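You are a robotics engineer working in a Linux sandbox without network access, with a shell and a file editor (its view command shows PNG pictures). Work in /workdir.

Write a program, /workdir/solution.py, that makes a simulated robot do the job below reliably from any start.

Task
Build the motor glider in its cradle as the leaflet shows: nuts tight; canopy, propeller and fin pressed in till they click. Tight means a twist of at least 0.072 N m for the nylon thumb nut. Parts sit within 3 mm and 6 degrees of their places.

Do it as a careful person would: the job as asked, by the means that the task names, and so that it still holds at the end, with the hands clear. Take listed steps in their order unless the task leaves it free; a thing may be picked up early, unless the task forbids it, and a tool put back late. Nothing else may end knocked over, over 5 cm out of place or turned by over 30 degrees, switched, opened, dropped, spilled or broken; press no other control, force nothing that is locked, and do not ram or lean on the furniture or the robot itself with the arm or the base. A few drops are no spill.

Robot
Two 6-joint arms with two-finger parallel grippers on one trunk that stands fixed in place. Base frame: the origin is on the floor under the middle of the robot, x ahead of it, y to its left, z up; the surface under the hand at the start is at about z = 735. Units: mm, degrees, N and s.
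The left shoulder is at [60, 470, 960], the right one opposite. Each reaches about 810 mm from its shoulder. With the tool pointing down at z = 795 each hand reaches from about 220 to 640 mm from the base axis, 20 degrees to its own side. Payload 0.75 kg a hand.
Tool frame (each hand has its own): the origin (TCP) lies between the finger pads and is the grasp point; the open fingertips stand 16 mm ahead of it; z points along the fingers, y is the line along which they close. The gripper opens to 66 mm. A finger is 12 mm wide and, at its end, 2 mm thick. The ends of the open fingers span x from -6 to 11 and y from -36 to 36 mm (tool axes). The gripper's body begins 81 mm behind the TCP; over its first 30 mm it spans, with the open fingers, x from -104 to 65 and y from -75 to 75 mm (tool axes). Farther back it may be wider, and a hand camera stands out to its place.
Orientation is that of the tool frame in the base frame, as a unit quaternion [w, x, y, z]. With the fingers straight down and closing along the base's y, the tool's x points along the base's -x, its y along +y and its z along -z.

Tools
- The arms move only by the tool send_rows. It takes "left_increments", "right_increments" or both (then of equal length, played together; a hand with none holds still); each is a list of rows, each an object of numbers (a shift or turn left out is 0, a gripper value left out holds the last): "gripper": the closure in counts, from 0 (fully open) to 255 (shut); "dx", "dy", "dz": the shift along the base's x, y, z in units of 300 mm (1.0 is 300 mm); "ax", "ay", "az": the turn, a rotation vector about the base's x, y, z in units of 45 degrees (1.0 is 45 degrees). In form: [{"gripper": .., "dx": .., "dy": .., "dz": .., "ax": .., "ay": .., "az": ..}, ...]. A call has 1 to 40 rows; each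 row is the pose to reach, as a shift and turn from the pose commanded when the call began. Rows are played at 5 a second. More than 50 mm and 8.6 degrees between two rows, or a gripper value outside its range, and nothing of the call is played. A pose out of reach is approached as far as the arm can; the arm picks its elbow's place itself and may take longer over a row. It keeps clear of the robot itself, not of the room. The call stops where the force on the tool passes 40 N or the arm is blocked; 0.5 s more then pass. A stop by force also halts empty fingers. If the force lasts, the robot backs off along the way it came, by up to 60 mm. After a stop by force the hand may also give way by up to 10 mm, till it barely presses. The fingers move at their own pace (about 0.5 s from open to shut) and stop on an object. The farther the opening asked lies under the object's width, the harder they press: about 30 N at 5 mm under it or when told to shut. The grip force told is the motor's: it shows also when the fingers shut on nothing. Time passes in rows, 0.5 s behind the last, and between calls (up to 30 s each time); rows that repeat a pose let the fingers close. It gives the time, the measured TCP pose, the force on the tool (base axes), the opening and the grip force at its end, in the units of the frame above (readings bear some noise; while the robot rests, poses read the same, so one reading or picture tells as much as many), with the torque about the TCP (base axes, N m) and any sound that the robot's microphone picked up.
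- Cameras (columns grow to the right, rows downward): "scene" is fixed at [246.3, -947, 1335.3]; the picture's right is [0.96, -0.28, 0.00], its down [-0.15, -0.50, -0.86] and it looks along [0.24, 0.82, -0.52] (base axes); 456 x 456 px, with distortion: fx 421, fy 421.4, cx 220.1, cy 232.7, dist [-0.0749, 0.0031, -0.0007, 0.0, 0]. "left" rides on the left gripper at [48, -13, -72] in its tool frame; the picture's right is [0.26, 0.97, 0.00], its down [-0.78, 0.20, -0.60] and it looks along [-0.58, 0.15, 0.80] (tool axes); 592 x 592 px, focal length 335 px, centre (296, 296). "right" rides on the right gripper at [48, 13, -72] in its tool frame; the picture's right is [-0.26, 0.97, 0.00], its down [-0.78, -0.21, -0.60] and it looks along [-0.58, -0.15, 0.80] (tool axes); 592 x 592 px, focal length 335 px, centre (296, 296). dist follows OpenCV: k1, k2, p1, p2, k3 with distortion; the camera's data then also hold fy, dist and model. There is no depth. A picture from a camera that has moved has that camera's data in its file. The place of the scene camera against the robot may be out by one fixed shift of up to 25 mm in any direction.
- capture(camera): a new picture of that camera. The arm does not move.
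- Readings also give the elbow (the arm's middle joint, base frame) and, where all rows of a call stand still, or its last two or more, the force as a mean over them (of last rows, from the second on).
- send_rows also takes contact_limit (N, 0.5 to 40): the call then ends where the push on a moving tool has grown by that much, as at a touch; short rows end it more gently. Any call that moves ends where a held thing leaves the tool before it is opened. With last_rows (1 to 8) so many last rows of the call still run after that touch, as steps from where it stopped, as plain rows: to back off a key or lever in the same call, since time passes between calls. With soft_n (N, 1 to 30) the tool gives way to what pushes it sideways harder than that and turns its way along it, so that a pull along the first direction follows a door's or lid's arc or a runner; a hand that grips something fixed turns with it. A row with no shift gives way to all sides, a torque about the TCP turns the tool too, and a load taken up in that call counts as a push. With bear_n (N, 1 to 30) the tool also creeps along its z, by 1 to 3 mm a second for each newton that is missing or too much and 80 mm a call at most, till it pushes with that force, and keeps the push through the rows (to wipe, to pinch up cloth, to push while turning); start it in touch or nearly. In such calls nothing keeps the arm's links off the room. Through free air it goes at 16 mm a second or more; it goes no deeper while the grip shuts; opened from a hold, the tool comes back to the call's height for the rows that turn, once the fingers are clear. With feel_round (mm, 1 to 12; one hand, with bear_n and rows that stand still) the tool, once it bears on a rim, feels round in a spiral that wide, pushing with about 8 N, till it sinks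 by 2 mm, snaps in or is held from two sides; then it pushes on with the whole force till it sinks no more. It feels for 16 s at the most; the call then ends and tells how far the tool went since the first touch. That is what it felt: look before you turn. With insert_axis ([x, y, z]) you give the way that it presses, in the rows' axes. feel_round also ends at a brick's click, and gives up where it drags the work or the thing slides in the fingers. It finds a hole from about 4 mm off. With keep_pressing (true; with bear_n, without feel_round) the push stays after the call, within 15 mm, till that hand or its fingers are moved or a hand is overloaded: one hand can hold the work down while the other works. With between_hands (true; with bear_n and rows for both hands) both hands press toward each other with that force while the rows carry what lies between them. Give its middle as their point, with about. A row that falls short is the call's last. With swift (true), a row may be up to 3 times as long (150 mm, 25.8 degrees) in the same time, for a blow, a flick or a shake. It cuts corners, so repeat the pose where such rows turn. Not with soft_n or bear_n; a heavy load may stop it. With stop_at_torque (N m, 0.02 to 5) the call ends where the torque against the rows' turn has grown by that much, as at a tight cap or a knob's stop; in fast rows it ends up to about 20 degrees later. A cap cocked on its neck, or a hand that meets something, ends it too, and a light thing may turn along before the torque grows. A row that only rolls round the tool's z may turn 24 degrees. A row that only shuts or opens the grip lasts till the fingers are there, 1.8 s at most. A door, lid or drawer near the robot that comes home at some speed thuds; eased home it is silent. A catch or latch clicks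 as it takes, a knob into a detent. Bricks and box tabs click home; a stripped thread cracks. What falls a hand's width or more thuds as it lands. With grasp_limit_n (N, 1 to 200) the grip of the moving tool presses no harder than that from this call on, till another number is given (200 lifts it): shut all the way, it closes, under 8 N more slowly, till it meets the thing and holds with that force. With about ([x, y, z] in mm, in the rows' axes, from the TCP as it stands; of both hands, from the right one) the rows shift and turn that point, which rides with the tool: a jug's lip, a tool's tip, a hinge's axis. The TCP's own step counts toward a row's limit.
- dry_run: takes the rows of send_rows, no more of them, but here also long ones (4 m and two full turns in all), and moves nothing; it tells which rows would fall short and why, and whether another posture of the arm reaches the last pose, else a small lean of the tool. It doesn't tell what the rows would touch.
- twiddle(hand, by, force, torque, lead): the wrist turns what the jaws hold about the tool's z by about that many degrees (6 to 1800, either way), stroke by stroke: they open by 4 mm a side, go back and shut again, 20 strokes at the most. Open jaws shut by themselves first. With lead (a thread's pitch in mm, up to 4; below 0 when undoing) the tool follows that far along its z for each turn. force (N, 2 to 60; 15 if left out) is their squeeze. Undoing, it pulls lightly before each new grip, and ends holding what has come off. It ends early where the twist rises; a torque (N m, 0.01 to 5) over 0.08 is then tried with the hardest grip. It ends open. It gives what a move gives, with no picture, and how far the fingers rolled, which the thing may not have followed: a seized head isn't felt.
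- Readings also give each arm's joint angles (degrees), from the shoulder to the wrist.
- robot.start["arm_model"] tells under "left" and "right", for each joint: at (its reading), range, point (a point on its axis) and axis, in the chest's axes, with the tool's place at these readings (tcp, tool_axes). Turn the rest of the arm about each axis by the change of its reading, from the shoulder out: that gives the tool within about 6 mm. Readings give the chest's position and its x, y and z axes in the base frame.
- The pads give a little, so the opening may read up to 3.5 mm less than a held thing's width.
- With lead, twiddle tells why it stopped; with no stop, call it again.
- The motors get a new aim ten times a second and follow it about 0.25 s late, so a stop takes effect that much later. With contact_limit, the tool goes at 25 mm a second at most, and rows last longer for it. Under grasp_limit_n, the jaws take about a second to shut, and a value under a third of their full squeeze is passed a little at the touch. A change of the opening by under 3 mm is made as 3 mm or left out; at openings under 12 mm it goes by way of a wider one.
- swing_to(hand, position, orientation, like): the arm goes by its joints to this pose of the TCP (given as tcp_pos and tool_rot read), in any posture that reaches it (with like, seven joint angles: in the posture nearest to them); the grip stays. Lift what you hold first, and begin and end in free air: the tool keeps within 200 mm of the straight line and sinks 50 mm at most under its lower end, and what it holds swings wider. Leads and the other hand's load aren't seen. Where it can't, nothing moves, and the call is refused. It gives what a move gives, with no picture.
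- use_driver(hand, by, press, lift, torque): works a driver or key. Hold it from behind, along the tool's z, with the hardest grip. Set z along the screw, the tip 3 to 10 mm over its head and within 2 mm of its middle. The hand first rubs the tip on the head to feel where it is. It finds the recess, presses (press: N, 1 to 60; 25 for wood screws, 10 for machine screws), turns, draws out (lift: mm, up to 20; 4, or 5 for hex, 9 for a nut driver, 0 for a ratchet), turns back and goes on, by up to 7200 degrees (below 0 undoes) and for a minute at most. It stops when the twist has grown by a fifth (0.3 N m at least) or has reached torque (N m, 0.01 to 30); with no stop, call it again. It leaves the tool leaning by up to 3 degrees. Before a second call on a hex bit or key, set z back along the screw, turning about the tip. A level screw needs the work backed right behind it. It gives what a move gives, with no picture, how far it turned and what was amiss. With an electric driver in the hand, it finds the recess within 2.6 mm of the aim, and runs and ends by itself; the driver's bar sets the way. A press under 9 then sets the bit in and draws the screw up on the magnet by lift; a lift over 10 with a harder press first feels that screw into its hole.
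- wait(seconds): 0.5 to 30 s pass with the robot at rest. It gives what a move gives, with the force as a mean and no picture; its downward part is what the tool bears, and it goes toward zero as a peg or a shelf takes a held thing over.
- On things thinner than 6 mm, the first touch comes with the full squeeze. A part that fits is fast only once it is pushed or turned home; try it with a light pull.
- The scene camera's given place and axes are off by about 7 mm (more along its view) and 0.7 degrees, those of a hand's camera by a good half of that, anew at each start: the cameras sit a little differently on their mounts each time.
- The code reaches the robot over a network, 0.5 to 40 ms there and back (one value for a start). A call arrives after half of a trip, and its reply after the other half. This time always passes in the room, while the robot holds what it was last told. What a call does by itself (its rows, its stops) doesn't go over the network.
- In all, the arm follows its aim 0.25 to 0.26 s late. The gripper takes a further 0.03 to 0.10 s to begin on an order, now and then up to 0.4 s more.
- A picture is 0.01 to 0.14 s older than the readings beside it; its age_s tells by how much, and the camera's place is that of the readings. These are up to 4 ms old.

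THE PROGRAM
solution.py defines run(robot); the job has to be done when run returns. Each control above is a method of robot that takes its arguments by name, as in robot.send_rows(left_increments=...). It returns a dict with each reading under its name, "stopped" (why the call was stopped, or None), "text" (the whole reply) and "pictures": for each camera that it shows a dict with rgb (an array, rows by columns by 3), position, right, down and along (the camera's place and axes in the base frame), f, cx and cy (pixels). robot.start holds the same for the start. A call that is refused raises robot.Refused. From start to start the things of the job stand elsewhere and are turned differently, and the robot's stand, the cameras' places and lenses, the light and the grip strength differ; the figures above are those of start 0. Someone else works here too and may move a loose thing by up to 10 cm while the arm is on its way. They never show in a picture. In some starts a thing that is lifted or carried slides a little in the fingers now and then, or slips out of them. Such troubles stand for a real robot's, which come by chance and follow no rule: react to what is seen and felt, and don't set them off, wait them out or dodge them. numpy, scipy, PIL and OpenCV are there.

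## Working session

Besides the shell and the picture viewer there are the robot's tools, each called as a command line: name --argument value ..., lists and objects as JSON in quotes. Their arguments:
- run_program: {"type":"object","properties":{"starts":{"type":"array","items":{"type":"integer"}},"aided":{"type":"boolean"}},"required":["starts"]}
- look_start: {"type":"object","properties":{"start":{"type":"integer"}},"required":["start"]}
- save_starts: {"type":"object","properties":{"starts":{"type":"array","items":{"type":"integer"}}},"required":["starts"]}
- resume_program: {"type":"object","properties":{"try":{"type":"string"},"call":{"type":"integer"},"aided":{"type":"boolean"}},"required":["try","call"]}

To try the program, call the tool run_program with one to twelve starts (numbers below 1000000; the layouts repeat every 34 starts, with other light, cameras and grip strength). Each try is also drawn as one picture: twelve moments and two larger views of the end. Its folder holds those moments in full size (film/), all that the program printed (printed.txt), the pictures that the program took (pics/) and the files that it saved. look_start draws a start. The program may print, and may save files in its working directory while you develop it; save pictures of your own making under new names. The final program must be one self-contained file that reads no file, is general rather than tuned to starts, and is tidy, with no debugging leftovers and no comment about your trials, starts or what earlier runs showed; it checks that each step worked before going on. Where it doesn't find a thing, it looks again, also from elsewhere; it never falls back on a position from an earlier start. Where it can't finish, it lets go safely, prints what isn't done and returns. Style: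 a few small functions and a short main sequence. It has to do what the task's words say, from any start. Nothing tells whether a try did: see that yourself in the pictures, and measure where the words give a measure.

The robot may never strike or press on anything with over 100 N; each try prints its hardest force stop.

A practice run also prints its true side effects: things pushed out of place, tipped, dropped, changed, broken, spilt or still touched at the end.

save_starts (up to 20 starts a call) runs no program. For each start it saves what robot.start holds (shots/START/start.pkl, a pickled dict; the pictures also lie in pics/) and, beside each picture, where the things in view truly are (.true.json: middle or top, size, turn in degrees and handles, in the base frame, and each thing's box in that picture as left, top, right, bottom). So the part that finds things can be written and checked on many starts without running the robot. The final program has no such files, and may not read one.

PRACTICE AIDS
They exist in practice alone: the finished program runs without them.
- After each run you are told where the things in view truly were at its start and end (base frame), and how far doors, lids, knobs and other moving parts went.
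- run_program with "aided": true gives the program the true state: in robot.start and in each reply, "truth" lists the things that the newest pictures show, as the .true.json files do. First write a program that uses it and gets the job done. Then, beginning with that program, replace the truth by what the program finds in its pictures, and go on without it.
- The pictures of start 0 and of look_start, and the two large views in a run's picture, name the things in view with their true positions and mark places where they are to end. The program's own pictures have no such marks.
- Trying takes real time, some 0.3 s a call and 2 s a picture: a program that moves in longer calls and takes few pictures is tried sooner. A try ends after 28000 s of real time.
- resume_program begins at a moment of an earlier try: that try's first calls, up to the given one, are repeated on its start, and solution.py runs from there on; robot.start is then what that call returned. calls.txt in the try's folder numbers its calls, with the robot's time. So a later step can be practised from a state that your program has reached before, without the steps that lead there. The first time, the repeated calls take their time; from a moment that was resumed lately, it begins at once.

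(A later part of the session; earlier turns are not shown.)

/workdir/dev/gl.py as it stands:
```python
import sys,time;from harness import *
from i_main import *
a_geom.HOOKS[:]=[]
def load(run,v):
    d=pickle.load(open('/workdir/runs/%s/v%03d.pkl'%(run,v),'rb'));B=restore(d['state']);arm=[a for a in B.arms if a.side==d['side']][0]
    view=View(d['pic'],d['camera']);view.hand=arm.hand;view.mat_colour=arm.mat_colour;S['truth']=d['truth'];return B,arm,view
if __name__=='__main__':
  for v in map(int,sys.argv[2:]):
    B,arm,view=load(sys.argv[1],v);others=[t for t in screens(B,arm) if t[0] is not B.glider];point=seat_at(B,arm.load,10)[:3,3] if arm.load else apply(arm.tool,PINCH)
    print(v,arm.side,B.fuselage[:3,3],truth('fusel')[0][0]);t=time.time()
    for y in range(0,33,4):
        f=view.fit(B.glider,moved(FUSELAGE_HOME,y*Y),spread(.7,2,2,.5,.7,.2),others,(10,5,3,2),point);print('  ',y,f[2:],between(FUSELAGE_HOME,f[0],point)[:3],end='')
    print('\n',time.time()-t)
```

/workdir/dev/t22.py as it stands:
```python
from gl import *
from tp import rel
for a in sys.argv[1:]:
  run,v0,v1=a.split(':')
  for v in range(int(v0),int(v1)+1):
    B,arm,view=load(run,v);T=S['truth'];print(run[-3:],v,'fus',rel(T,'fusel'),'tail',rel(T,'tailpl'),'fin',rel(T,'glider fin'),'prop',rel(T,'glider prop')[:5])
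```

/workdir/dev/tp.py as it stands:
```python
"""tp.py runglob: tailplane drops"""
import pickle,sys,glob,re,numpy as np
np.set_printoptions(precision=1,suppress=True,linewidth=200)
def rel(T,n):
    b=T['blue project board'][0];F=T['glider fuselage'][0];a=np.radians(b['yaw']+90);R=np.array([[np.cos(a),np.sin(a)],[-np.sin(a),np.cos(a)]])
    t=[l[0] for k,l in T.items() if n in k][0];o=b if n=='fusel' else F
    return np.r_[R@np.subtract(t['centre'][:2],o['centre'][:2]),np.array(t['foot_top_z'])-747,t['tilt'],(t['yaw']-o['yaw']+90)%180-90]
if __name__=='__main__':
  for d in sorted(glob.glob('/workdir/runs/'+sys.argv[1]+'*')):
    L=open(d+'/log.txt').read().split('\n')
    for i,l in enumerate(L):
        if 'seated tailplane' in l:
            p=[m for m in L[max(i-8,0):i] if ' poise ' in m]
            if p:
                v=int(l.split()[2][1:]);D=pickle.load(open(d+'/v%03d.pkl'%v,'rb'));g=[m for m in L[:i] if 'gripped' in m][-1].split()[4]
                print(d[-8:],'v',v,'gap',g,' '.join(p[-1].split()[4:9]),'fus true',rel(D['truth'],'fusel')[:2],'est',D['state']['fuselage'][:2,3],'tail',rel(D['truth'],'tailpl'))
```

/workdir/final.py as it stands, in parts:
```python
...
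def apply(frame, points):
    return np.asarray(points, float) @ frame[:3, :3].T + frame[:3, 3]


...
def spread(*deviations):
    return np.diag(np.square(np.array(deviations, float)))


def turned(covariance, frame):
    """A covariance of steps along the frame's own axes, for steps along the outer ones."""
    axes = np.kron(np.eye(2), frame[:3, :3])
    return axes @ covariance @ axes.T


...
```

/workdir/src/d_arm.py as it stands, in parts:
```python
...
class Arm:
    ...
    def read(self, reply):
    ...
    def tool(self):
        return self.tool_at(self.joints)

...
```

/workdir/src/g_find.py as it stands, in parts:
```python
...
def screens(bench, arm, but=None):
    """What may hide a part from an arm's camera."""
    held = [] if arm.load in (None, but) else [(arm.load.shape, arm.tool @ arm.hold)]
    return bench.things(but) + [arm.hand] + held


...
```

```bash
cd /workdir; for r in runs/055_start* runs/053_start* runs/052_start* runs/051_start* runs/050_start*; do [ -f $r/log.txt ] || continue; echo "== $r"; awk '/CHECKPOINT over7/{f=1} /CHECKPOINT done7/{f=0} f' $r/log.txt | grep -E ' peck | offset |TROUBLE|snap|pop' | head -9 | cut -c1-150; done
```

```text
== runs/055_start240
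316 684s v89 peck 4.91 [1.45 1.42 0. ] [-2.8 -2.3 6.2]
317 688s v89 !!  {'heard': 'pop'}
317 688s v89 peck 7.63 [ 0.93 -0.65 0. ] [-2.6 -1.6 9.2]
318 692s v89 peck 6.20 [-1.06 -1.22 0. ] [-1.6 -2.8 9.4]
319 692s v90 offset 15.36 [-1.47 -0.91 0. ] [0.38 0.62 0.13]
323 695s v92 offset 44.58 [ 1.66 -0.06 0. ] [-0.99 0.21 -0.25]
329 712s v94 offset 44.90 [-4.54 -2.62 0. ] [-2.71 0.94 0.92]
332 718s v95 offset 24.00 [ 0.5 -0.39 0. ] [ 0.08 -0.33 -0.04]
333 722s v95 !!  {'heard': 'pop'}
== runs/055_start241
279 578s v81 peck 5.07 [-0.5 -0.28 0. ] [-1.8 -1.3 7.9]
280 582s v81 peck -0.04 [0.02 0.05 0. ] [0. 0. 1.5]
281 582s v82 offset 8.88 [1.16 1.21 0. ] [ 0.11 0.36 -0.37]
283 584s v82 !!  {'heard': 'snap'}
== runs/055_start244
321 743s v89 peck 3.61 [0.99 1.07 0. ] [-1.8 -0.2 5.7]
322 747s v89 peck 6.01 [1.75 0.81 0. ] [-2.8 -1.5 10.6]
323 751s v89 !!  {'heard': 'pop'}
323 751s v89 peck 6.41 [ 0.51 -0.63 0. ] [-1.3 -1.5 10. ]
324 751s v90 offset 15.51 [-0.11 -0.68 0. ] [-0.15 0.82 -0.27]
325 753s v90 !!  {'heard': 'snap'}
328 754s v92 offset 46.26 [ 0.89 -1.81 0. ] [ 0.01 -0.75 -0.18]
329 758s v92 TROUBLE install stopped in row 13 (right hand): the held thing left the tool; the commanded pose is now the measured one
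352 811s v99 offset 44.29 [ 1.97 -1.12 0. ] [1.04 0.73 0.89]
== runs/055_start245
268 566s v79 peck 0.57 [0.33 0.48 0. ] [-0.1 1.3 1.2]
269 566s v80 offset 9.86 [0.65 0.29 0. ] [ 0.13 0.22 -0.3 ]
271 569s v80 !!  {'heard': 'snap'}
== runs/055_start248
388 868s v110 peck -0.03 [ 0.63 -0.16 0. ] [-0.1 -0.3 1. ]
389 868s v111 offset 8.96 [ 0.58 -0.09 0. ] [-0.61 0.15 0.15]
392 872s v111 !!  {'heard': 'snap'}
== runs/055_start250
309 628s v86 peck 4.73 [ 0.64 -0.26 0. ] [-3.3 -0.8 9.9]
310 632s v86 peck 5.84 [-0. -0.55 0. ] [-3. -1.3 10.4]
311 635s v86 peck 4.92 [-0.64 -0.84 0. ] [-4.1 -3.1 8.8]
312 635s v87 offset 17.41 [-2.79 -0.97 0. ] [ 1.25 1.57 -0.25]
316 639s v89 offset 41.60 [1.33 0.09 0. ] [-1.75 -0.4 0.19]
319 645s v90 offset 21.97 [-2.16 -0.5 0. ] [-0.33 0.28 -0.33]
320 649s v90 peck 1.66 [1.52 0.76 0. ] [-0.8 0.9 2.3]
321 649s v91 offset 10.53 [0.89 0.74 0. ] [-0.61 -0.18 -0.06]
324 652s v91 !!  {'heard': 'snap'}
== runs/055_start253
368 756s v104 peck 1.64 [0.43 0.73 0. ] [0.3 0.3 1.5]
369 756s v105 offset 10.78 [0.3 0.6 0. ] [ 0.11 0.12 -0.05]
372 760s v105 !!  {'heard': 'snap'}
== runs/055_start256
380 804s v99 peck 5.22 [-0.12 -0.11 0. ] [-1.1 -1. 9.5]
381 808s v99 peck 6.24 [-1.24 0.56 0. ] [-3.2 -1.4 10.8]
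382 812s v99 peck -0.14 [ 0.94 -0.13 0. ] [-0.1 0.3 0.6]
383 812s v100 offset 8.84 [1.21 0.54 0. ] [0.14 0.71 0.52]
386 815s v100 !!  {'heard': 'snap'}
== runs/055_start257
294 616s v85 peck 5.10 [ 0.53 -0.02 0. ] [-1.5 -1.4 7.9]
295 620s v85 peck 0.45 [0.36 0. 0. ] [0.3 1. 1.7]
296 620s v86 offset 9.52 [0.45 0.19 0. ] [-0.28 0.18 0.13]
298 623s v86 !!  {'heard': 'snap'}
== runs/055_start263
326 649s v88 peck 0.62 [0.7 0.92 0. ] [0.4 0.1 1.4]
327 649s v89 offset 9.71 [0.55 0.27 0. ] [-0.23 0.18 -0.01]
328 651s v89 !!  {'heard': 'snap'}
== runs/055_start267
362 836s v102 peck -0.38 [0.41 0.33 0. ] [0. 0.5 1.1]
363 836s v103 offset 8.82 [0.65 0.47 0. ] [-0.42 0.13 -0.11]
365 839s v103 !!  {'heard': 'snap'}
== runs/055_start268
331 681s v90 peck 5.08 [-0.11 0.58 0. ] [-1.4 -0.5 6.9]
332 685s v90 peck 4.69 [-0.37 0.21 0. ] [-1.4 -1.4 8.7]
333 689s v90 peck 5.33 [0.84 0.46 0. ] [-2.4 -1.1 8.2]
334 689s v91 offset 16.06 [-0.14 -0.22 0. ] [-0.52 0.53 -0.55]
338 692s v93 offset 43.46 [ 0.26 -1.42 0. ] [-0.67 -0.15 0.03]
341 698s v94 offset 23.19 [1.01 0.89 0. ] [ 0.92 -0.23 0.19]
342 702s v94 peck 0.46 [0.58 0.81 0. ] [0.6 1. 0.8]
343 702s v95 offset 9.57 [1.05 0.51 0. ] [0.58 0.01 0.14]
345 705s v95 !!  {'heard': 'snap'}
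== runs/053_start272
== runs/053_start273
== runs/053_start274
78 159s v22 peck 4.86 [ 0.9 -0.3 0. ] [-2.3 -1.6 9.3]
79 162s v22 peck 4.75 [-0.2 0.4 0. ] [-1.4 -0.7 8.8]
80 166s v22 peck 0.07 [-0.2 0.1 0. ] [ 0.1 -0.2 0.9]
81 166s v23 offset 8.79 [0.4 0.3 0. ] [-0.6 0.5 -0.1]
82 167s v23 !!  {'heard': 'snap'}
== runs/053_start275
143 313s v31 peck 0.71 [0.2 1.2 0. ] [0.5 0. 0.6]
144 313s v32 offset 9.82 [0.1 0.4 0. ] [-0.4 0.1 0. ]
146 315s v32 !!  {'heard': 'snap'}
== runs/053_start276
== runs/053_start277
75 152s v21 peck 4.91 [-0.1 0.2 0. ] [-1.5 -0.9 9.4]
76 156s v21 peck 4.89 [-0. 0.6 0. ] [-1.2 -1.3 9.9]
77 160s v21 peck 6.57 [ 2.6 -0.6 0. ] [-0.4 -0.2 9.2]
78 160s v22 offset 15.53 [ 2.6 -0.3 0. ] [ 0.7 -0.4 -0.4]
82 164s v24 offset 45.84 [0.6 0.1 0. ] [-1.2 0.1 0.2]
88 179s v26 offset 42.97 [-6.3 -4.6 0. ] [-2.1 1.5 0.7]
91 186s v27 offset 23.03 [-0.6 -0. 0. ] [-0.1 0. -0.1]
92 190s v27 peck 6.85 [2.3 0.3 0. ] [-1.9 -0.7 10.3]
93 194s v27 peck 7.14 [ 1.2 -0.4 0. ] [-1.9 -1.7 9.2]
== runs/053_start278
127 268s v28 peck 6.32 [0.3 0.8 0. ] [-2.5 -1.6 8.5]
128 272s v28 peck 4.48 [-0.3 -0.9 0. ] [-2.9 -2. 8.3]
129 276s v28 peck 0.01 [0.1 0.5 0. ] [1.2 0.5 0.9]
130 276s v29 offset 9.11 [-0.3 0.3 0. ] [-0.2 -0.1 0.1]
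134 280s v29 !!  {'heard': 'snap'}
== runs/053_start279
== runs/053_start280
104 222s v24 peck 1.65 [ 0.7 -0.6 0. ] [-0.4 0.3 0.3]
105 222s v25 offset 10.51 [ 0.4 -0.6 0. ] [-0.3 0.6 0.1]
107 224s v25 !!  {'heard': 'snap'}
== runs/053_start281
== runs/053_start282
179 401s v40 peck -0.08 [0.7 1. 0. ] [-0.1 0.7 0.8]
180 401s v41 offset 8.47 [0.6 0.7 0. ] [-0.3 -0.1 0.1]
183 404s v41 !!  {'heard': 'snap'}
== runs/053_start283
== runs/052_start243
345 719s v94 peck 4.51 [-0.13 -1.41 0. ] [-3.4 -1.8 7.8]
346 723s v94 peck 0.85 [0.37 0.17 0. ] [0.8 0.6 0.6]
347 723s v95 offset 9.80 [0.69 0.28 0. ] [0.66 0.22 0.31]
349 726s v95 !!  {'heard': 'snap'}
== runs/052_start247
288 569s v82 peck 1.63 [ 1.38 -0.43 0. ] [0.9 0.3 1.1]
289 569s v83 offset 9.84 [0.55 1.78 0. ] [ 0.29 -0.95 -0.17]
302 593s v86 TROUBLE install the fin is not seen in its seat
391 957s v126 TROUBLE install not found: fin
395 967s v128 TROUBLE recheck the tailplane is not seen in its seat
409 995s v133 TROUBLE install stopped in row 1 (right hand): the held thing left the tool; the commanded pose is now the measured one
427 1030s v139 offset 41.68 [ 4.12 42.1 0. ] [-0.46 0.34 -0.94]
430 1037s v140 offset 11.10 [-1.71 0.86 0. ] [-0.03 -0.22 0.31]
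440 1054s v143 TROUBLE install the tailplane is not seen in its seat
== runs/052_start260
== runs/052_start266
322 672s v92 peck -0.33 [0.35 0.6 0. ] [-0.9 0.1 1.6]
323 672s v93 offset 9.05 [0.57 0.49 0. ] [0.54 0.69 0.28]
327 676s v93 !!  {'heard': 'snap'}
== runs/051_start205
== runs/051_start207
370 707s v101 peck 7.48 [-0.77 0.01 0. ] [-8.4 -4.5 20.7]
371 711s v101 peck 6.53 [-0.95 -1.23 0. ] [-9.1 -5.6 20.5]
372 714s v101 peck 7.23 [-0.21 -0.03 0. ] [-7.5 -4.2 20.1]
373 714s v102 offset 16.05 [-9.57 2.71 0. ] [23.49 0.39 -0.94]
376 718s v103 offset 51.58 [-23.23 -10.72 0. ] [-23.54 -1.91 -0.37]
381 732s v104 offset 23.89 [4.74 0.55 0. ] [0.91 1.36 2.26]
382 736s v104 peck 12.42 [0.07 0.76 0. ] [-15.5 -9. 31.4]
383 739s v104 peck 10.91 [-2.86 2.26 0. ] [-12.5 -6.4 27.1]
384 743s v104 peck 8.66 [-1.84 0.01 0. ] [-14.7 -7.7 27.2]
== runs/051_start208
== runs/051_start209
455 981s v121 !!  {'heard': 'snap'}
455 981s v121 peck 18.63 [1.84 3.05 0. ] [-2.5 -2.8 14.9]
456 985s v121 peck 18.84 [1.14 2.13 0. ] [-2.2 -3.5 16.2]
457 988s v121 peck 19.21 [0.82 1.57 0. ] [-2.6 -2. 16. ]
458 988s v122 offset 19.40 [ 1.27 -6.09 0. ] [ 4.06 -1.04 -1.71]
461 991s v123 offset 50.49 [ 1.24 -4.93 0. ] [-3.14 -1.16 -0.44]
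464 998s v124 offset 19.52 [ 1.49 -7.55 0. ] [ 1.26 -0.96 -0.83]
465 1002s v124 peck 6.43 [ 2.47 -2.27 0. ] [-1.4 -2.4 13.3]
466 1006s v124 peck 6.62 [ 2.02 -1.39 0. ] [-2.2 -3.1 14. ]
== runs/051_start211
550 1289s v198 peck 4.59 [-1.74 -0.95 0. ] [-4.2 -2.6 8.8]
551 1293s v198 peck 0.84 [1.08 0.49 0. ] [-0.4 -0.3 0.6]
552 1293s v199 offset 9.39 [0.73 0.09 0. ] [-0.61 -0.31 -0.36]
554 1296s v199 !!  {'heard': 'snap'}
== runs/051_start212
474 984s v123 peck 0.73 [0.58 0.13 0. ] [0.1 0.6 0.5]
475 984s v124 offset 9.49 [0.64 0.03 0. ] [-0.68 0.21 0.11]
476 985s v124 !!  {'heard': 'snap'}
== runs/051_start213
346 688s v95 peck 5.39 [ 0.44 -0.99 0. ] [-2.2 -1.4 8.7]
347 692s v95 peck 5.20 [ 0.12 -0.8 0. ] [-2. -1.3 8.3]
348 696s v95 peck 3.85 [0.72 0.02 0. ] [-1.7 -0.5 4. ]
349 696s v96 offset 13.55 [1.11 0.43 0. ] [-0.49 -0.04 0.08]
352 699s v97 offset 45.92 [4.27 2.38 0. ] [ 0.34 -3.32 -1.17]
355 705s v98 offset 22.18 [0.2 0.51 0. ] [0.08 0.01 0.18]
356 709s v98 peck 3.22 [3. 0.6 0. ] [ 0.6 -0.3 1.3]
357 713s v98 !!  {'heard': 'pop'}
357 713s v98 peck 8.06 [ 1.85 -0.22 0. ] [-2.7 -1.8 10.6]
== runs/051_start215
== runs/050_start0
== runs/050_start34
== runs/050_start40
== runs/050_start6
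== runs/050_start68
== runs/050_start74
```

```bash
cd /workdir; cat > dev/pk.py <<'EOF'
import re,glob,sys,collections,numpy as np
np.set_printoptions(precision=2,suppress=True,linewidth=200)
num=lambda s:[float(x) for x in re.findall(r'-?\d+\.?\d*(?:e-?\d+)?',s)]
D=collections.defaultdict(list)
for f in sorted(sum([glob.glob('/workdir/runs/%s_start*/log.txt'%p) for p in sys.argv[1:]],[])):
    key=None;last=None
    for l in open(f):
        w=l.split()
        if len(w)<4: continue
        if w[3]=='PLAN': key=(w[4],w[5],int(w[6])%2 if w[4] in('fin','propeller','wing') else 0);lean=float(w[9]);n=0
        elif w[3]=='peck':
            v=num(l.split('peck')[1]);n+=1;last=dict(run=f.split('/')[-2],call=w[0],out=v[0],aside=np.array(v[1:4]),force=np.array(v[4:7]),cam=None,n=n,lean=lean);D[key].append(last)
        elif w[3]=='offset' and last and last['cam'] is None and int(w[0])==int(last['call'])+1:
            last['cam']=np.array(num(l.split('offset')[1]))
for k,L in sorted(D.items()):
    L=[p for p in L if p['n']<=6]
    ok=[p for p in L if p['out']<2.2];bad=[p for p in L if p['out']>=2.2]
    first=[p for p in L if p['n']==1]
    print(k,len(ok),len(bad),'first',sum(p['out']<2.2 for p in first),len(first))
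    if ok: 
        print('   ok  aside',np.mean([p['aside'] for p in ok],0),np.std([p['aside'] for p in ok],0),'cam',np.median([p['cam'] for p in ok if p['cam'] is not None] or [0],0),np.std([p['cam'] for p in ok if p['cam'] is not None] or [0],0))
    if bad: print('   bad aside',np.median([p['aside'] for p in bad],0),np.std([p['aside'] for p in bad],0))
EOF
python dev/pk.py 046 047 048 049 050 051 052 053 055; cd dev; python t22.py 053_start277:19:24 055_start244:88:91 055_start240:88:91 2>&1 | cut -c1-260
```

```text
('battery', 'left', 0) 46 7 first 44 47
   ok  aside [-0.14 -0.11  0.  ] [0.66 0.62 0.  ] cam [ 3.4  -0.01 -0.17  0.    0.23  0.18 -0.08] [0.92 0.53 0.49 0.   0.53 0.31 0.22]
   bad aside [ 1.13 -0.06  0.  ] [0.88 1.19 0.  ]
('canopy', 'left', 0) 47 7 first 42 43
   ok  aside [-0.2   0.11  0.  ] [0.88 0.92 0.  ] cam [ 8.54 -0.3  -0.24  0.   -0.38 -0.03  0.06] [1.35 0.87 2.58 0.   0.75 0.26 0.19]
   bad aside [ 0.66 -1.44  0.  ] [0.9  0.92 0.  ]
('fin', 'right', 0) 32 102 first 11 37
   ok  aside [0.6  0.23 0.  ] [0.48 0.83 0.  ] cam [ 8.92  0.65  0.35  0.   -0.3   0.11 -0.01] [2.64 0.35 0.4  0.   0.47 0.38 0.23]
   bad aside [-0.61 -0.12  0.  ] [1.43 0.95 0.  ]
('fin', 'right', 1) 8 24 first 1 8
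   ok  aside [-0.77 -0.63  0.  ] [1.82 0.9  0.  ] cam [ 5.64 -0.3  -0.5   0.   -0.4   0.06 -0.2 ] [4.01 1.78 0.98 0.   0.31 0.74 0.4 ]
   bad aside [-1.75 -0.2   0.  ] [1.78 0.94 0.  ]
('nut', 'left', 0) 38 41 first 28 41
   ok  aside [-0.4   0.54  0.  ] [1.04 1.44 0.  ] cam [ 1.98 -0.01  0.17  0.   -0.01 -0.08  0.01] [1.78 1.51 1.81 0.   0.49 0.81 0.57]
   bad aside [0.74 0.3  0.  ] [1.98 1.29 0.  ]
('nut', 'right', 0) 35 38 first 27 41
   ok  aside [-0.17 -0.13  0.  ] [0.89 0.52 0.  ] cam [ 2.59 -0.05  0.04  0.    0.17 -0.15 -0.04] [1.44 1.51 0.48 0.   0.45 0.88 0.24]
   bad aside [ 0.35 -0.23  0.  ] [1.15 0.91 0.  ]
('propeller', 'left', 0) 35 14 first 27 34
   ok  aside [0.25 0.   0.12] [0.55 0.   0.48] cam [ 5.49 -0.07  0.   -0.26 -0.22  0.11  0.11] [1.41 0.5  0.   0.61 0.7  0.25 0.18]
   bad aside [ 1.04  0.   -0.85] [1.15 0.   0.72]
('propeller', 'left', 1) 23 10 first 8 11
   ok  aside [ 0.24  0.   -0.01] [0.68 0.   0.67] cam [ 5.44  0.02  0.    0.07 -0.06 -0.04  0.06] [1.85 0.42 0.   0.61 0.86 0.18 0.2 ]
   bad aside [ 0.64  0.   -0.62] [0.63 0.   0.73]
('receiver', 'left', 0) 47 67 first 35 51
   ok  aside [-0.    0.16  0.  ] [0.63 0.9  0.  ] cam [ 3.72  0.1  -0.41  0.    0.    0.03 -0.06] [1.41 0.44 0.97 0.   0.34 0.24 0.22]
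   bad aside [0.22 0.01 0.  ] [0.82 1.06 0.  ]
('servo', 'left', 0) 3 3 first 2 3
   ok  aside [-0.93  0.46  0.  ] [1.23 0.93 0.  ] cam [ 4.49 -1.13 -0.37  0.    0.07  0.22 -0.16] [1.84 0.81 0.87 0.   0.48 0.13 0.16]
   bad aside [ 0.72 -0.35  0.  ] [0.34 0.5  0.  ]
('servo', 'right', 0) 81 27 first 74 85
   ok  aside [ 0.15 -0.18  0.  ] [0.72 0.73 0.  ] cam [ 3.77  0.09 -0.11  0.   -0.18 -0.12  0.02] [1.09 0.66 0.51 0.   0.25 0.62 0.19]
   bad aside [0.6  0.24 0.  ] [0.96 0.92 0.  ]
('wing', 'left', 1) 6 4 first 3 5
   ok  aside [-0.43 -0.18  0.  ] [0.72 0.65 0.  ] cam [14.45 -0.15  0.04  0.    0.14  0.1   0.14] [2.85 0.36 0.58 0.   2.84 0.51 0.42]
   bad aside [ 0.22 -0.74  0.  ] [0.45 0.41 0.  ]
('wing', 'right', 0) 49 48 first 37 54
   ok  aside [ 0.21 -0.43  0.  ] [0.77 0.63 0.  ] cam [13.82  0.09 -0.35  0.    0.9  -0.1  -0.08] [2.07 0.68 0.94 0.   2.4  0.81 0.47]
   bad aside [0.34 0.17 0.  ] [1.23 1.06 0.  ]
('wing', 'right', 1) 1 0 first 1 1
   ok  aside [-0.2 -0.8  0. ] [0. 0. 0.] cam [11.78 -0.4  -0.7   0.    1.3  -0.4   0.  ] [0. 0. 0. 0. 0. 0. 0.]
277 19 fus [ 15.9  -4.6  36.  100.    0.    0. ] tail [   1.  -171.1   64.    69.     0.     0. ] fin [  79.7 -383.     0.    84.     8.     0. ] prop [-14.6 384.7  -1.   43.   90. ]
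277 20 fus [ 15.9  -4.6  36.  100.    0.    0. ] tail [   1.  -171.1   64.    69.     0.     0. ] fin [   3.9 -176.2  104.   189.     1.    -1. ] prop [-14.6 384.7  -1.   43.   90. ]
277 21 fus [ 15.9  -4.6  36.  100.    0.    0. ] tail [   1.  -171.1   64.    69.     0.     0. ] fin [  -0.1 -175.1   75.   159.     1.    -1. ] prop [-14.6 384.7  -1.   43.   90. ]
277 22 fus [14.9 -4.5 31.  99.   2.   0. ] tail [ -23.  -170.3   42.   110.    22.     0. ] fin [   3.9 -176.2   67.   152.     0.    -1. ] prop [-13.6 384.7  -1.   43.   90. ]
277 23 fus [ 14.9  -4.5  36.  100.    0.    0. ] tail [ -32.1 -174.     0.   104.    35.     2. ] fin [  -1.3 -179.1   79.   164.     1.    -1. ] prop [-13.6 384.7  -1.   43.   90. ]
277 24 fus [ 14.9  -4.5  36.  100.    0.    0. ] tail [ -32.1 -174.     0.   104.    35.     2. ] fin [   1.9 -175.2   98.   182.     0.     0. ] prop [-13.6 384.7  -1.   43.   90. ]
244 88 fus [ 15.  -4.  36. 100.   0.   0.] tail [   0. -172.   64.   69.    0.    0.] fin [   6. -181.  102.  187.    0.    0.] prop [  0. 215.  42.  70.  90.]
244 89 fus [ 15.  -4.  36. 100.   0.   0.] tail [   0. -172.   64.   69.    0.    0.] fin [  -1. -176.   75.  159.    0.    0.] prop [  0. 215.  42.  70.  90.]
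244 90 fus [ 16.  -3.  34. 101.   1.   1.] tail [ -33. -175.   57.   72.    5.    0.] fin [   0. -177.   68.  152.    1.   -2.] prop [ -3. 214.  43.  70.  90.]
244 91 fus [ 16.  -3.  36. 100.   0.   1.] tail [ -35. -178.   25.   90.   20.    1.] fin [  -4. -179.   82.  167.    2.   -1.] prop [ -3. 214.  42.  69.  90.]
240 88 fus [ 15.9  -4.3  36.  100.    0.   -1. ] tail [  -2. -172.   64.   69.    0.    1.] fin [   1.8 -182.1  103.   188.     1.    -1. ] prop [  1.8 215.   43.   69.   90. ]
240 89 fus [ 15.9  -4.3  36.  100.    0.   -1. ] tail [  -2. -172.   64.   69.    0.    1.] fin [  -2.1 -177.    74.   158.     1.    -1. ] prop [  1.8 215.   43.   69.   90. ]
240 90 fus [ 16.9  -3.3  31.  100.    4.    0. ] tail [ -40.  -174.3   18.    85.    21.     1. ] fin [  -5.1 -177.9   66.   151.     1.    -1. ] prop [ -1.3 214.1  35.   69.   90. ]
240 91 fus [ 14.9  -3.3  36.  100.    0.    0. ] tail [ -40.1 -175.3    0.    96.    32.     1. ] fin [  -6.1 -179.9   82.   166.     2.    -1. ] prop [ -0.3 214.   43.   69.   90. ]
```

```bash
cd /workdir; grep -h -A3 'PLAN fin' runs/055_*/log.txt >/dev/null; for r in runs/055_*; do awk '/PLAN fin/{f=1} /over7/{f=0} f' $r/log.txt | grep -E 'PLAN|gripped|load fin' | head -5 | cut -c1-170; done; cat dev/gl.py dev/sv.py | head -70
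```

```text
300 651s v84 PLAN fin right 22 True 0.00 0.23 [ 14.25 -176.91 52.93]
308 669s v86 gripped 1.90 32.30 5.00 [-0.88 -1.55 -0.82] [ 0.6 -0.8 3. ]
309 669s v87 load fin [(72, 83)] [-0.51 0.67 -0.14 -1.2 0.06 -1.03]
312 674s v88 load fin [(91, 112), (108, 114)] [-0.05 -0.02 -0.34 0.2 0.09 0.27]
315 681s v89 load fin [(105, 116)] [ 0.2 -0.16 -0.48 0.44 -0.69 0.42]
263 544s v76 PLAN fin right 22 True 0.00 0.13 [ 14.87 -175.94 53.09]
271 562s v78 gripped 2.00 31.30 5.00 [-0.32 0.67 -0.03] [-0.6 0.7 4.2]
272 562s v79 load fin [(62, 62)] [ 0.34 0.48 -0.02 -1.29 0.04 -1.24]
275 568s v80 load fin [(74, 92), (84, 90)] [-0.1 -0.02 0.06 0.25 0.34 0.01]
278 574s v81 load fin [(90, 95)] [-0.07 0.1 0.1 -0.16 0.4 -0.02]
305 710s v84 PLAN fin right 23 True 0.00 0.26 [ 13.91 -176.7 52.91]
313 728s v86 gripped 2.30 27.10 5.00 [ 0.16 -0.32 -0.68] [0.9 0.8 3.3]
314 728s v87 load fin [(87, 88)] [ 0.14 0.01 0.41 0.96 -0.41 -0.31]
317 733s v88 load fin [(97, 108)] [ 0. 0.09 -0.04 -0.81 0.02 0.13]
320 740s v89 load fin [(106, 111)] [-0.05 0.14 0.03 -0.06 -0.07 -0.09]
252 533s v74 PLAN fin right 22 True 0.00 0.10 [ 15.42 -176.93 53.03]
260 551s v76 gripped 2.00 33.20 5.00 [ 0.04 -0.68 -0.07] [-0.9 -0.2 3.2]
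261 551s v77 load fin [(87, 98)] [ 0.09 0.52 0.19 -0.9 -0.14 -1.25]
264 556s v78 load fin [(105, 130)] [ 0.1 -0.02 -0.46 0.1 -0.36 0.17]
267 562s v79 load fin [(119, 135)] [-0.05 0.07 0.04 -0.08 0.26 -0. ]
371 830s v105 PLAN fin right 22 True 0.00 0.24 [ 15.58 -176.18 53.03]
379 849s v107 gripped 2.40 21.00 5.00 [-0.3 -1.09 -0.79] [-0.2 -0.4 2.7]
380 849s v108 load fin [(78, 88)] [-0. 0.25 0.13 -0.39 -0.09 -0.25]
384 858s v109 load fin [(112, 119)] [ 0.19 -0.12 -0.08 0.7 -1.06 0.26]
387 864s v110 load fin [(115, 122)] [ 0.03 0.04 -0. 0.03 0.05 0.08]
293 595s v81 PLAN fin right 22 True 0.00 0.15 [ 15.5 -176.89 53.02]
301 613s v83 gripped 2.30 27.60 5.00 [ 0.44 -0.98 0.62] [-0.1 -0.9 3.6]
302 613s v84 load fin [(72, 72)] [-0.31 0.17 0.08 -0.45 -0.07 -0.04]
305 618s v85 load fin [(102, 106)] [0.23 0.05 0.12 0.25 0.26 0.08]
308 624s v86 load fin [(106, 107)] [ 0.03 0.02 0.08 -0.01 -0.04 -0.05]
352 723s v99 PLAN fin right 22 True 0.00 0.11 [ 15.21 -176.93 53.02]
360 740s v101 gripped 2.40 21.40 5.00 [-0.24 -1.61 -0.39] [0.3 1.5 4.6]
361 740s v102 load fin [(64, 73)] [-0.87 0.19 0.05 -0.37 -0.09 0.17]
364 746s v103 load fin [(94, 106)] [ 0.08 -0.09 -0.03 0.35 -0.37 0.15]
367 752s v104 load fin [(100, 109)] [ 0.02 0.01 0.06 0.12 -0.15 0.06]
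363 765s v94 PLAN fin right 22 True 0.00 0.04 [ 14.36 -176.79 52.98]
372 789s v96 gripped 2.00 28.60 5.00 [-0.44 -0.15 1.09] [-0.1 0.9 6.3]
373 789s v97 load fin [(73, 75)] [ 0.11 0.58 -0.08 -0.81 0.09 -1.17]
376 794s v98 load fin [(87, 111), (98, 111)] [ 0.04 -0. -0.29 0.15 -0. 0.1 ]
379 800s v99 load fin [(105, 115)] [-0.18 0.09 -0.03 -0.24 0.67 -0.13]
278 582s v80 PLAN fin right 22 True 0.00 0.43 [ 14.03 -176.76 53.04]
286 601s v82 gripped 2.00 33.00 5.00 [ 0.55 -0.55 -0.36] [0.6 0.6 4.4]
287 601s v83 load fin [(92, 107)] [ 0.21 0.19 -0.15 -1.03 -0.32 -0.61]
290 606s v84 load fin [(125, 132)] [ 0.02 -0.12 -0. 0.82 -0.57 0.32]
293 613s v85 load fin [(101, 132), (103, 133)] [ 0.09 -0. -0.04 -0.16 0.14 -0.1 ]
310 616s v83 PLAN fin right 22 True 0.00 0.07 [ 15.24 -176.84 53.01]
318 634s v85 gripped 2.50 20.70 5.00 [-0.26 -0.04 -0.14] [-1.1 -0.3 3.8]
319 634s v86 load fin [(86, 96)] [-0.17 0.23 0.18 0.31 -0.14 -0.82]
322 639s v87 load fin [(98, 127), (106, 128)] [-0.19 -0.1 -0.09 0.1 -2.09 0.33]
325 646s v88 load fin [(121, 128)] [ 0.54 0.07 -0.26 -0.16 0.79 0.05]
346 803s v97 PLAN fin right 22 True 0.00 0.14 [ 15.46 -176.74 53.03]
354 821s v99 gripped 1.90 33.00 5.00 [ 0.56 -0.34 -0.91] [-0.5 -0.3 3.1]
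355 821s v100 load fin [(83, 93)] [ 0.09 0.75 -0. -1.26 -0.01 -1.8 ]
358 826s v101 load fin [(82, 121), (109, 116)] [-0.25 -0.65 6.36 1.09 0.58 1.25]
361 832s v102 load fin [(114, 119)] [ 0.01 0.04 -0.12 0.14 -0.03 0.2 ]
315 648s v85 PLAN fin right 22 True 0.00 0.04 [ 15.05 -176.85 52.99]
323 666s v87 gripped 1.90 32.70 5.00 [ 0.09 0.17 -0.59] [-0.5 0.5 4.1]
324 666s v88 load fin [(68, 68)] [ 0.03 0.59 -0.05 -1.17 0.06 -1.42]
327 671s v89 load fin [(82, 102), (87, 102)] [ 0.13 -0. 0.07 0.28 -0.94 0.09]
330 678s v90 load fin [(95, 106)] [-0.12 0.11 0.09 -0.34 0.85 -0.17]
import sys,time;from harness import *
from i_main import *
a_geom.HOOKS[:]=[]
def load(run,v):
    d=pickle.load(open('/workdir/runs/%s/v%03d.pkl'%(run,v),'rb'));B=restore(d['state']);arm=[a for a in B.arms if a.side==d['side']][0]
    view=View(d['pic'],d['camera']);view.hand=arm.hand;view.mat_colour=arm.mat_colour;S['truth']=d['truth'];return B,arm,view
if __name__=='__main__':
  for v in map(int,sys.argv[2:]):
    B,arm,view=load(sys.argv[1],v);others=[t for t in screens(B,arm) if t[0] is not B.glider];point=seat_at(B,arm.load,10)[:3,3] if arm.load else apply(arm.tool,PINCH)
    print(v,arm.side,B.fuselage[:3,3],truth('fusel')[0][0]);t=time.time()
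    for y in range(0,33,4):
        f=view.fit(B.glider,moved(FUSELAGE_HOME,y*Y),spread(.7,2,2,.5,.7,.2),others,(10,5,3,2),point);print('  ',y,f[2:],between(FUSELAGE_HOME,f[0],point)[:3],end='')
    print('\n',time.time()-t)
"""sv.py run v1 v2 ...: draws logged views with the model edges (state of the next view's dump if it exists)"""
from dv import *
from harness import restore
from h_job import *
def rd(r): return sorted(glob.glob(f'/workdir/runs/{r}*'))[0]
def load(r,i):
    d=pickle.load(open(rd(r)+'/v%03d.pkl'%i,'rb'));B=restore(d['state']);arm=B.arms[d['side']=='right'];return B,arm,View(d['pic'],d['camera']),d
if __name__=='__main__':
    ims=[];A=sys.argv[2:];size=int(A.pop(0)[1:]) if A[0][0]=='s' else 592
    for a in A:
        i,*f=a.split(':');B,arm,v,d=load(sys.argv[1],int(i));items=[(FUSELAGE,FUSELAGE_HOME if 'h' in f else B.fuselage),arm.hand]+[((squashed(arm),arm.tool@arm.hold) if p is arm.load else (p.shape,p.frame)) for p in B.parts if p.frame is not None]
        box=None
        for z in f:
            if z.isdigit(): w=int(z);c=v.project(apply(arm.tool,PINCH+(0,0,8)));x0,y0=np.clip(c-w/2,0,592-w).astype(int);box=(x0,y0,w,w)
        ims.append(lab(draw(v,[] if 'n' in f else items,box=box or (0,0,592,592),size=size,gam=.8),a))
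    n=min(len(ims),max(1,1500//size));ims+=[0*ims[0]]*(-len(ims)%n)
    cv2.imwrite('/workdir/pics/m.png',np.vstack([np.hstack(ims[i:i+n]) for i in range(0,len(ims),n)]))
```

```bash
cd /workdir; sed -n 1,175p src/c_view.py
```

```text
from b_model import *  #DEV


# ---------------------------------------------------------------- pictures

FAR = 1e4


def quality(fit):
    """The share of a fitted outline that lies on edges of the picture."""
    return fit[2] / (fit[3] + 10)


class Patch:
    """A patch of a picture, to be matched with silhouettes; what is hidden doesn't count against them."""

    def __init__(self, hull, hidden):
        margin = int(np.ptp(hull, axis=0).max() / 2) + 8
        self.corner, (width, height) = hull.min(0).astype(int) - margin, np.ptp(hull, axis=0).astype(int) + 2 * margin
        self.mask = np.zeros((height, width), 'u1')
        self.mask = self.drawn(hull)
        outside = np.pad(hidden, margin, constant_values=True)[self.corner[1] + margin:, self.corner[0] + margin:]
        self.open = ~outside[:height, :width] | self.mask
        self.centre = self.centre_of(self.mask)

    def drawn(self, pixels):
        hull = cv2.convexHull(np.clip((pixels - self.corner) * 8, -1e5, 1e5).round().astype('i4'))
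        return cv2.fillConvexPoly(np.zeros(self.mask.shape, 'u1'), hull, 1, shift=3) > 0

    def centre_of(self, mask):
        moments = cv2.moments(mask.view('u1'))
        return self.corner + np.array([moments['m10'], moments['m01']]) / max(moments['m00'], 1)

    def match(self, pixels):
        """How well the hull of some pixels covers the patch, the share of it that is in sight, and how far it lies off."""
        whole = self.drawn(pixels)
        seen = whole & self.open
        return np.sum(seen & self.mask) / np.sum(seen | self.mask), seen.sum() / max(whole.sum(), 1), self.centre_of(seen) - self.centre


class View:
    """A picture with the pose of its camera and the things that may hide others in it."""

    def __init__(self, picture, camera):
        self.rgb = cv2.GaussianBlur(picture['rgb'].astype('f4'), (0, 0), 0.7)
        self.focal, self.centre = picture['f'], np.array([picture['cx'], picture['cy']]) - 0.5
        self.size = self.rgb.shape[0]
        self.camera, self.hand, self.mat_colour, self.backdrop, self.evidence = camera, None, None, None, {}

    @staticmethod
    def planned(camera):
        """A blank view, to work out what a hand's camera would see."""
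        return View(dict(rgb=np.zeros((592, 1, 3)), f=335, cx=296, cy=296), camera)

    def project(self, points):
        local = apply(inv(self.camera), points)
        return local[..., :2] / np.maximum(local[..., 2:], 1.0) * self.focal + self.centre

    def rays(self, pixels):
        return unit(np.c_[(pixels - self.centre) / self.focal, np.ones(len(pixels))]) @ self.camera[:3, :3].T

    def on_level(self, pixels, height):
        rays = self.rays(np.atleast_2d(pixels))
        return self.camera[:3, 3] + rays * ((height - self.camera[2, 3]) / np.minimum(rays[:, 2:], -1e-3))

    def inside(self, pixels, margin):
        return np.all((pixels > margin) & (pixels < self.size - 1 - margin), -1)

    def colours(self, pixels):
        return cv2.remap(self.rgb, pixels.astype('f4'), None, cv2.INTER_LINEAR, borderMode=cv2.BORDER_REPLICATE)

    def depths(self, pixels, shape, frame):
        """For each solid of the shape, how far away it is behind each pixel."""
        eye, rays = apply(inv(frame), self.camera[:3, 3]), self.rays(pixels) @ frame[:3, :3]
        return np.array([solid.hit(eye, rays) for solid in shape.solids])

    def across(self, points, tangents):
        """Pixels of edge points, and the unit steps in the picture that lead outward across the edge."""
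        pixels = self.project(points)
        along = unit(self.project(points + 0.1 * tangents) - pixels)
        return pixels, np.c_[-along[:, 1], along[:, 0]]

    def samples(self, shape, frame, others, spacing=4.0):
        """Points on the shape's edges that are in plain sight, in its own frame, with their tangents and tints."""
        eye, found = apply(inv(frame), self.camera[:3, 3]), [np.zeros((0, 11))]
        for index, item in enumerate(shape.solids + shape.marks):
            for a, b in item.outline(eye) if item.tint is not None else ():
                count = int(min(norm(np.subtract(*self.project(apply(frame, (a, b))))) / spacing + 0.6, 150))
                shares = (np.arange(count)[:, None] + 0.5) / max(count, 1)
                found.append(np.c_[a + shares * (b - a), np.tile(np.r_[unit(b - a), item.tint, index, norm(b - a)], (count, 1))])
        found = np.vstack(found)
        found = found[self.inside(self.project(apply(frame, found[:, :3])), 4) & (apply(inv(self.camera) @ frame, found[:, :3])[:, 2] > 5)]
        pixels, outward = self.across(apply(frame, found[:, :3]), found[:, 3:6] @ frame[:3, :3].T)
        away, owner = norm(found[:, :3] - eye, axis=1), found[:, 9].astype(int)
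        keep = self.depths(pixels, shape, frame).min(0) > away - 1.5
        beyond = self.depths(pixels + 2 * outward, shape, frame)
        for index, solid in enumerate(shape.solids):
            alike = [i for i, other in enumerate(shape.solids) if other.tint == solid.tint or other.tint is None]
            keep &= (owner != index) | np.isinf(beyond[alike].min(0))
        for (other, place), side in itertools.product(others, (-3, 3)):
            keep &= self.depths(pixels + side * outward, other, place).min(0) > away - 0.5
        return found[keep, :3], found[keep, 3:6], found[keep, 6:9]

    def edges(self, pixels, outward, tints, reach):
        """Along each outward step, where the best edge of the right tint lies (nan where there is none)."""
        steps, along = np.arange(-reach - 3, reach + 3.1, 0.5), outward[:, ::-1] * (1, -1)
        lines = pixels[:, None] + steps[:, None] * outward[:, None]
        colours = sum(self.colours(lines + side * along[:, None]) for side in (-1.2, 0, 1.2)) / 3
        logs = np.log(colours + 12)
        contrast = np.einsum('ijk,ik->ij', logs[:, 2:-10] - logs[:, 10:-2], tints)
        slope = norm(colours[:, 6:-4] - colours[:, 4:-6], axis=2)
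        before, here, after = slope[:, :-2], slope[:, 1:-1], slope[:, 2:]
        offsets = steps[6:-6]
        score = np.where((here >= before) & (here > after) & (here > 4) & (contrast > 0.1), np.minimum(contrast, 0.7), 0)
        score *= np.exp(-(offsets / reach) ** 2)
        rows, best = np.arange(len(pixels)), score.argmax(1)
        before, here, after = before[rows, best], here[rows, best], after[rows, best]
        exact = offsets[best] + 0.25 * (after - before) / np.maximum(2 * here - before - after, 1e-6)
        return np.where(score[rows, best] > 0, exact, np.nan)

    def contrasts(self, shape, frame, shifts):
        """How well the shape's outline stands out with the shape shifted along its own axes by each of these."""
        points, tangents, tints = self.samples(shape, frame, ())
        if len(points) < 6:
            return np.zeros(len(shifts))
        _, outward = self.across(apply(frame, points), tangents @ frame[:3, :3].T)
        pixels = self.project(apply(frame, points + shifts[:, None]))
        inner, outer = [np.log(self.colours(pixels + side * outward) + 12) for side in (-4, 4)]
        return np.clip(np.sum((inner - outer) * tints, 2), 0, 0.5).mean(1)

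    def fit(self, shape, frame, doubt, others=(), reaches=(8, 4, 2), about=None):
        """Moves a shape from a guessed pose until its edges lie on the picture's.

        doubt is the guess's covariance for a step about the given point. Returns the pose, its covariance, the number
        of edge points that agree and the number that should be in sight.
        """
        about, guess = frame[:3, 3] if about is None else about, frame
        prior = weight = inv(doubt)
        agree = np.zeros(0, bool)
        for reach in reaches:
            points, tangents, tints = self.samples(shape, frame, others)
            if len(points) < 6:
                return guess, doubt, 0, len(points)
            pixels, outward = self.across(apply(frame, points), tangents @ frame[:3, :3].T)
            offsets = self.edges(pixels, outward, tints, reach)
            seen = np.isfinite(offsets)
            targets = pixels + outward * np.nan_to_num(offsets)[:, None]
            for scale in np.maximum(reach * np.array([1, 0.5, 0.35, 0.25]), 0.6):
                world, done = apply(frame, points), between(guess, frame, about)
                pixels, local = self.project(world), apply(inv(self.camera), world)
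                miss = np.sum((pixels - targets) * outward, 1)
                pull = np.c_[outward, -np.sum(outward * local[:, :2], 1) / local[:, 2]] * self.focal / local[:, 2:] @ self.camera[:3, :3].T
                slopes = np.c_[pull, np.radians(np.cross(world - about - done[:3], pull))]
                trust = seen / (1 + (miss / scale) ** 2) ** 2 / max(reach / 2, 1) ** 2
                weight = slopes.T @ (slopes * trust[:, None]) + prior
                frame = moved(frame, -np.linalg.solve(weight, slopes.T @ (trust * miss) + prior @ done), about + done[:3])
            agree = seen & (np.abs(miss) < 1.2)
        return frame, inv(weight), int(agree.sum()), len(agree)

    def seek(self, shape, frames, shifts):
        """Of some poses, each shifted by each of some steps, the one at which the shape's outline stands out best."""
        scores = np.array([self.contrasts(shape, frame, shifts @ frame[:3, :3]) for frame in frames])
        best, shift = np.unravel_index(scores.argmax(), scores.shape)
        return moved(frames[best], shifts[shift])

    def slide(self, shape, frame, others, shifts):
        """For each of some shifts along a shape's y, how many points of its crosswise edges lie on edges of the picture."""
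        samples = np.hstack(self.samples(shape, frame, others))
        points, tangents, tints = np.hsplit(samples[np.abs(samples[:, 4]) < 0.7], 3)
        if len(points) == 0:
            return np.zeros(len(shifts))
        offsets = [self.edges(*self.across(apply(frame, points + shift * Y), tangents @ frame[:3, :3].T), tints, 2) for shift in shifts]
        return np.sum(np.abs(offsets) < 1.5, 1)

    def distances(self, things):
```

```bash
cd /workdir/dev; cat > t23.py <<'EOF'
from gl import *
import glob,re
res=[]
for f in sorted(glob.glob('/workdir/runs/055_start*/log.txt')+glob.glob('/workdir/runs/053_start*/log.txt')):
    run=f.split('/')[-2];L=open(f).read().split('\n')
    vs=[int(l.split()[2][1:]) for l in L if 'CHECKPOINT over7' in l][:1]
    for v in vs:
        B,arm,view=load(run,v);p=arm.load;tool=arm.tool;row=[]
        for th in (2.5,3,3.5,4,4.5,5,5.5):
            sh=p.shape.at(np.diag([th/5,1,1,1]))
            fit=view.fit(sh,tool@arm.hold,turned(spread(1,1,1,1,2,1),tool),screens(B,arm,p),(5,3,2,2),apply(tool,PINCH))
            row.append('%d/%d %.2f'%(fit[2],fit[3],apply(inv(tool)@fit[0],(0,0,0))[1]))
        print(run,v,'gap',arm.gap,' | '.join(row))
EOF
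python t23.py; python sv.py 055_start245 s740 79:200 79:n:200
```

```text
053_start274 22 gap 3.9 80/104 0.65 | 81/105 0.52 | 86/105 0.58 | 90/106 0.53 | 92/106 0.38 | 94/106 0.14 | 91/106 -0.08
053_start275 31 gap 4.0 95/125 -1.05 | 97/126 -0.80 | 102/126 -0.53 | 102/127 -0.34 | 103/127 0.08 | 110/129 0.06 | 105/129 0.10
053_start277 21 gap 3.8 72/88 0.98 | 74/89 0.88 | 76/88 0.76 | 79/88 0.65 | 83/90 0.44 | 87/89 0.19 | 80/92 1.91
053_start278 28 gap 3.8 83/110 0.86 | 87/109 0.62 | 92/110 0.62 | 98/111 0.50 | 99/110 1.18 | 101/110 0.96 | 92/111 0.76
053_start280 24 gap 4.0 71/96 0.77 | 73/97 0.85 | 77/97 0.86 | 80/98 0.73 | 80/98 0.58 | 88/99 1.86 | 82/100 1.67
053_start282 40 gap 3.8 77/103 0.65 | 80/104 0.64 | 86/103 0.62 | 89/104 0.54 | 89/104 0.37 | 92/104 0.17 | 90/106 1.29
055_start240 89 gap 3.8 89/112 0.93 | 92/112 0.89 | 97/114 0.78 | 100/115 0.62 | 105/115 0.42 | 108/115 0.20 | 107/115 -0.03
055_start241 81 gap 4.0 78/94 1.12 | 84/94 1.01 | 82/95 1.69 | 87/95 1.57 | 93/95 1.40 | 90/95 1.14 | 82/96 0.90
055_start244 89 gap 3.9 48/107 1.65 | 48/106 1.41 | 109/111 1.17 | 107/112 0.88 | 106/109 0.57 | 107/111 0.31 | 104/110 0.11
055_start245 79 gap 3.9 94/131 0.92 | 100/131 0.84 | 101/131 1.39 | 104/133 1.33 | 114/135 1.13 | 119/135 0.90 | 112/136 0.65
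055_start248 110 gap 4.1 89/120 0.22 | 95/121 0.61 | 101/121 0.64 | 106/121 0.50 | 108/122 1.20 | 111/121 1.00 | 106/122 0.85
055_start250 86 gap 3.9 83/107 0.98 | 88/108 0.92 | 93/108 0.81 | 96/107 0.64 | 98/106 0.43 | 104/109 1.07 | 96/107 0.87
055_start253 104 gap 4.1 87/112 0.93 | 87/109 0.52 | 92/109 0.52 | 96/111 0.40 | 96/109 0.95 | 101/111 0.77 | 94/110 0.59
055_start256 99 gap 3.8 90/114 1.11 | 92/112 0.89 | 95/114 1.52 | 97/115 1.44 | 104/114 1.28 | 107/116 1.01 | 98/114 0.78
055_start257 85 gap 3.7 84/129 -1.12 | 87/130 -0.88 | 89/130 -0.61 | 92/131 -0.39 | 102/132 0.05 | 102/132 -0.02 | 96/132 -0.10
055_start263 88 gap 3.9 91/125 -0.99 | 90/126 -0.72 | 102/127 0.55 | 113/128 0.45 | 112/128 1.11 | 117/128 0.93 | 111/129 0.76
055_start267 102 gap 3.8 87/115 0.69 | 93/115 0.70 | 102/117 0.62 | 106/117 0.49 | 111/119 0.30 | 111/119 0.99 | 107/121 0.77
055_start268 90 gap 3.8 79/103 0.92 | 83/104 0.84 | 87/105 0.73 | 86/105 1.50 | 94/107 1.35 | 94/106 1.10 | 88/106 0.87
```

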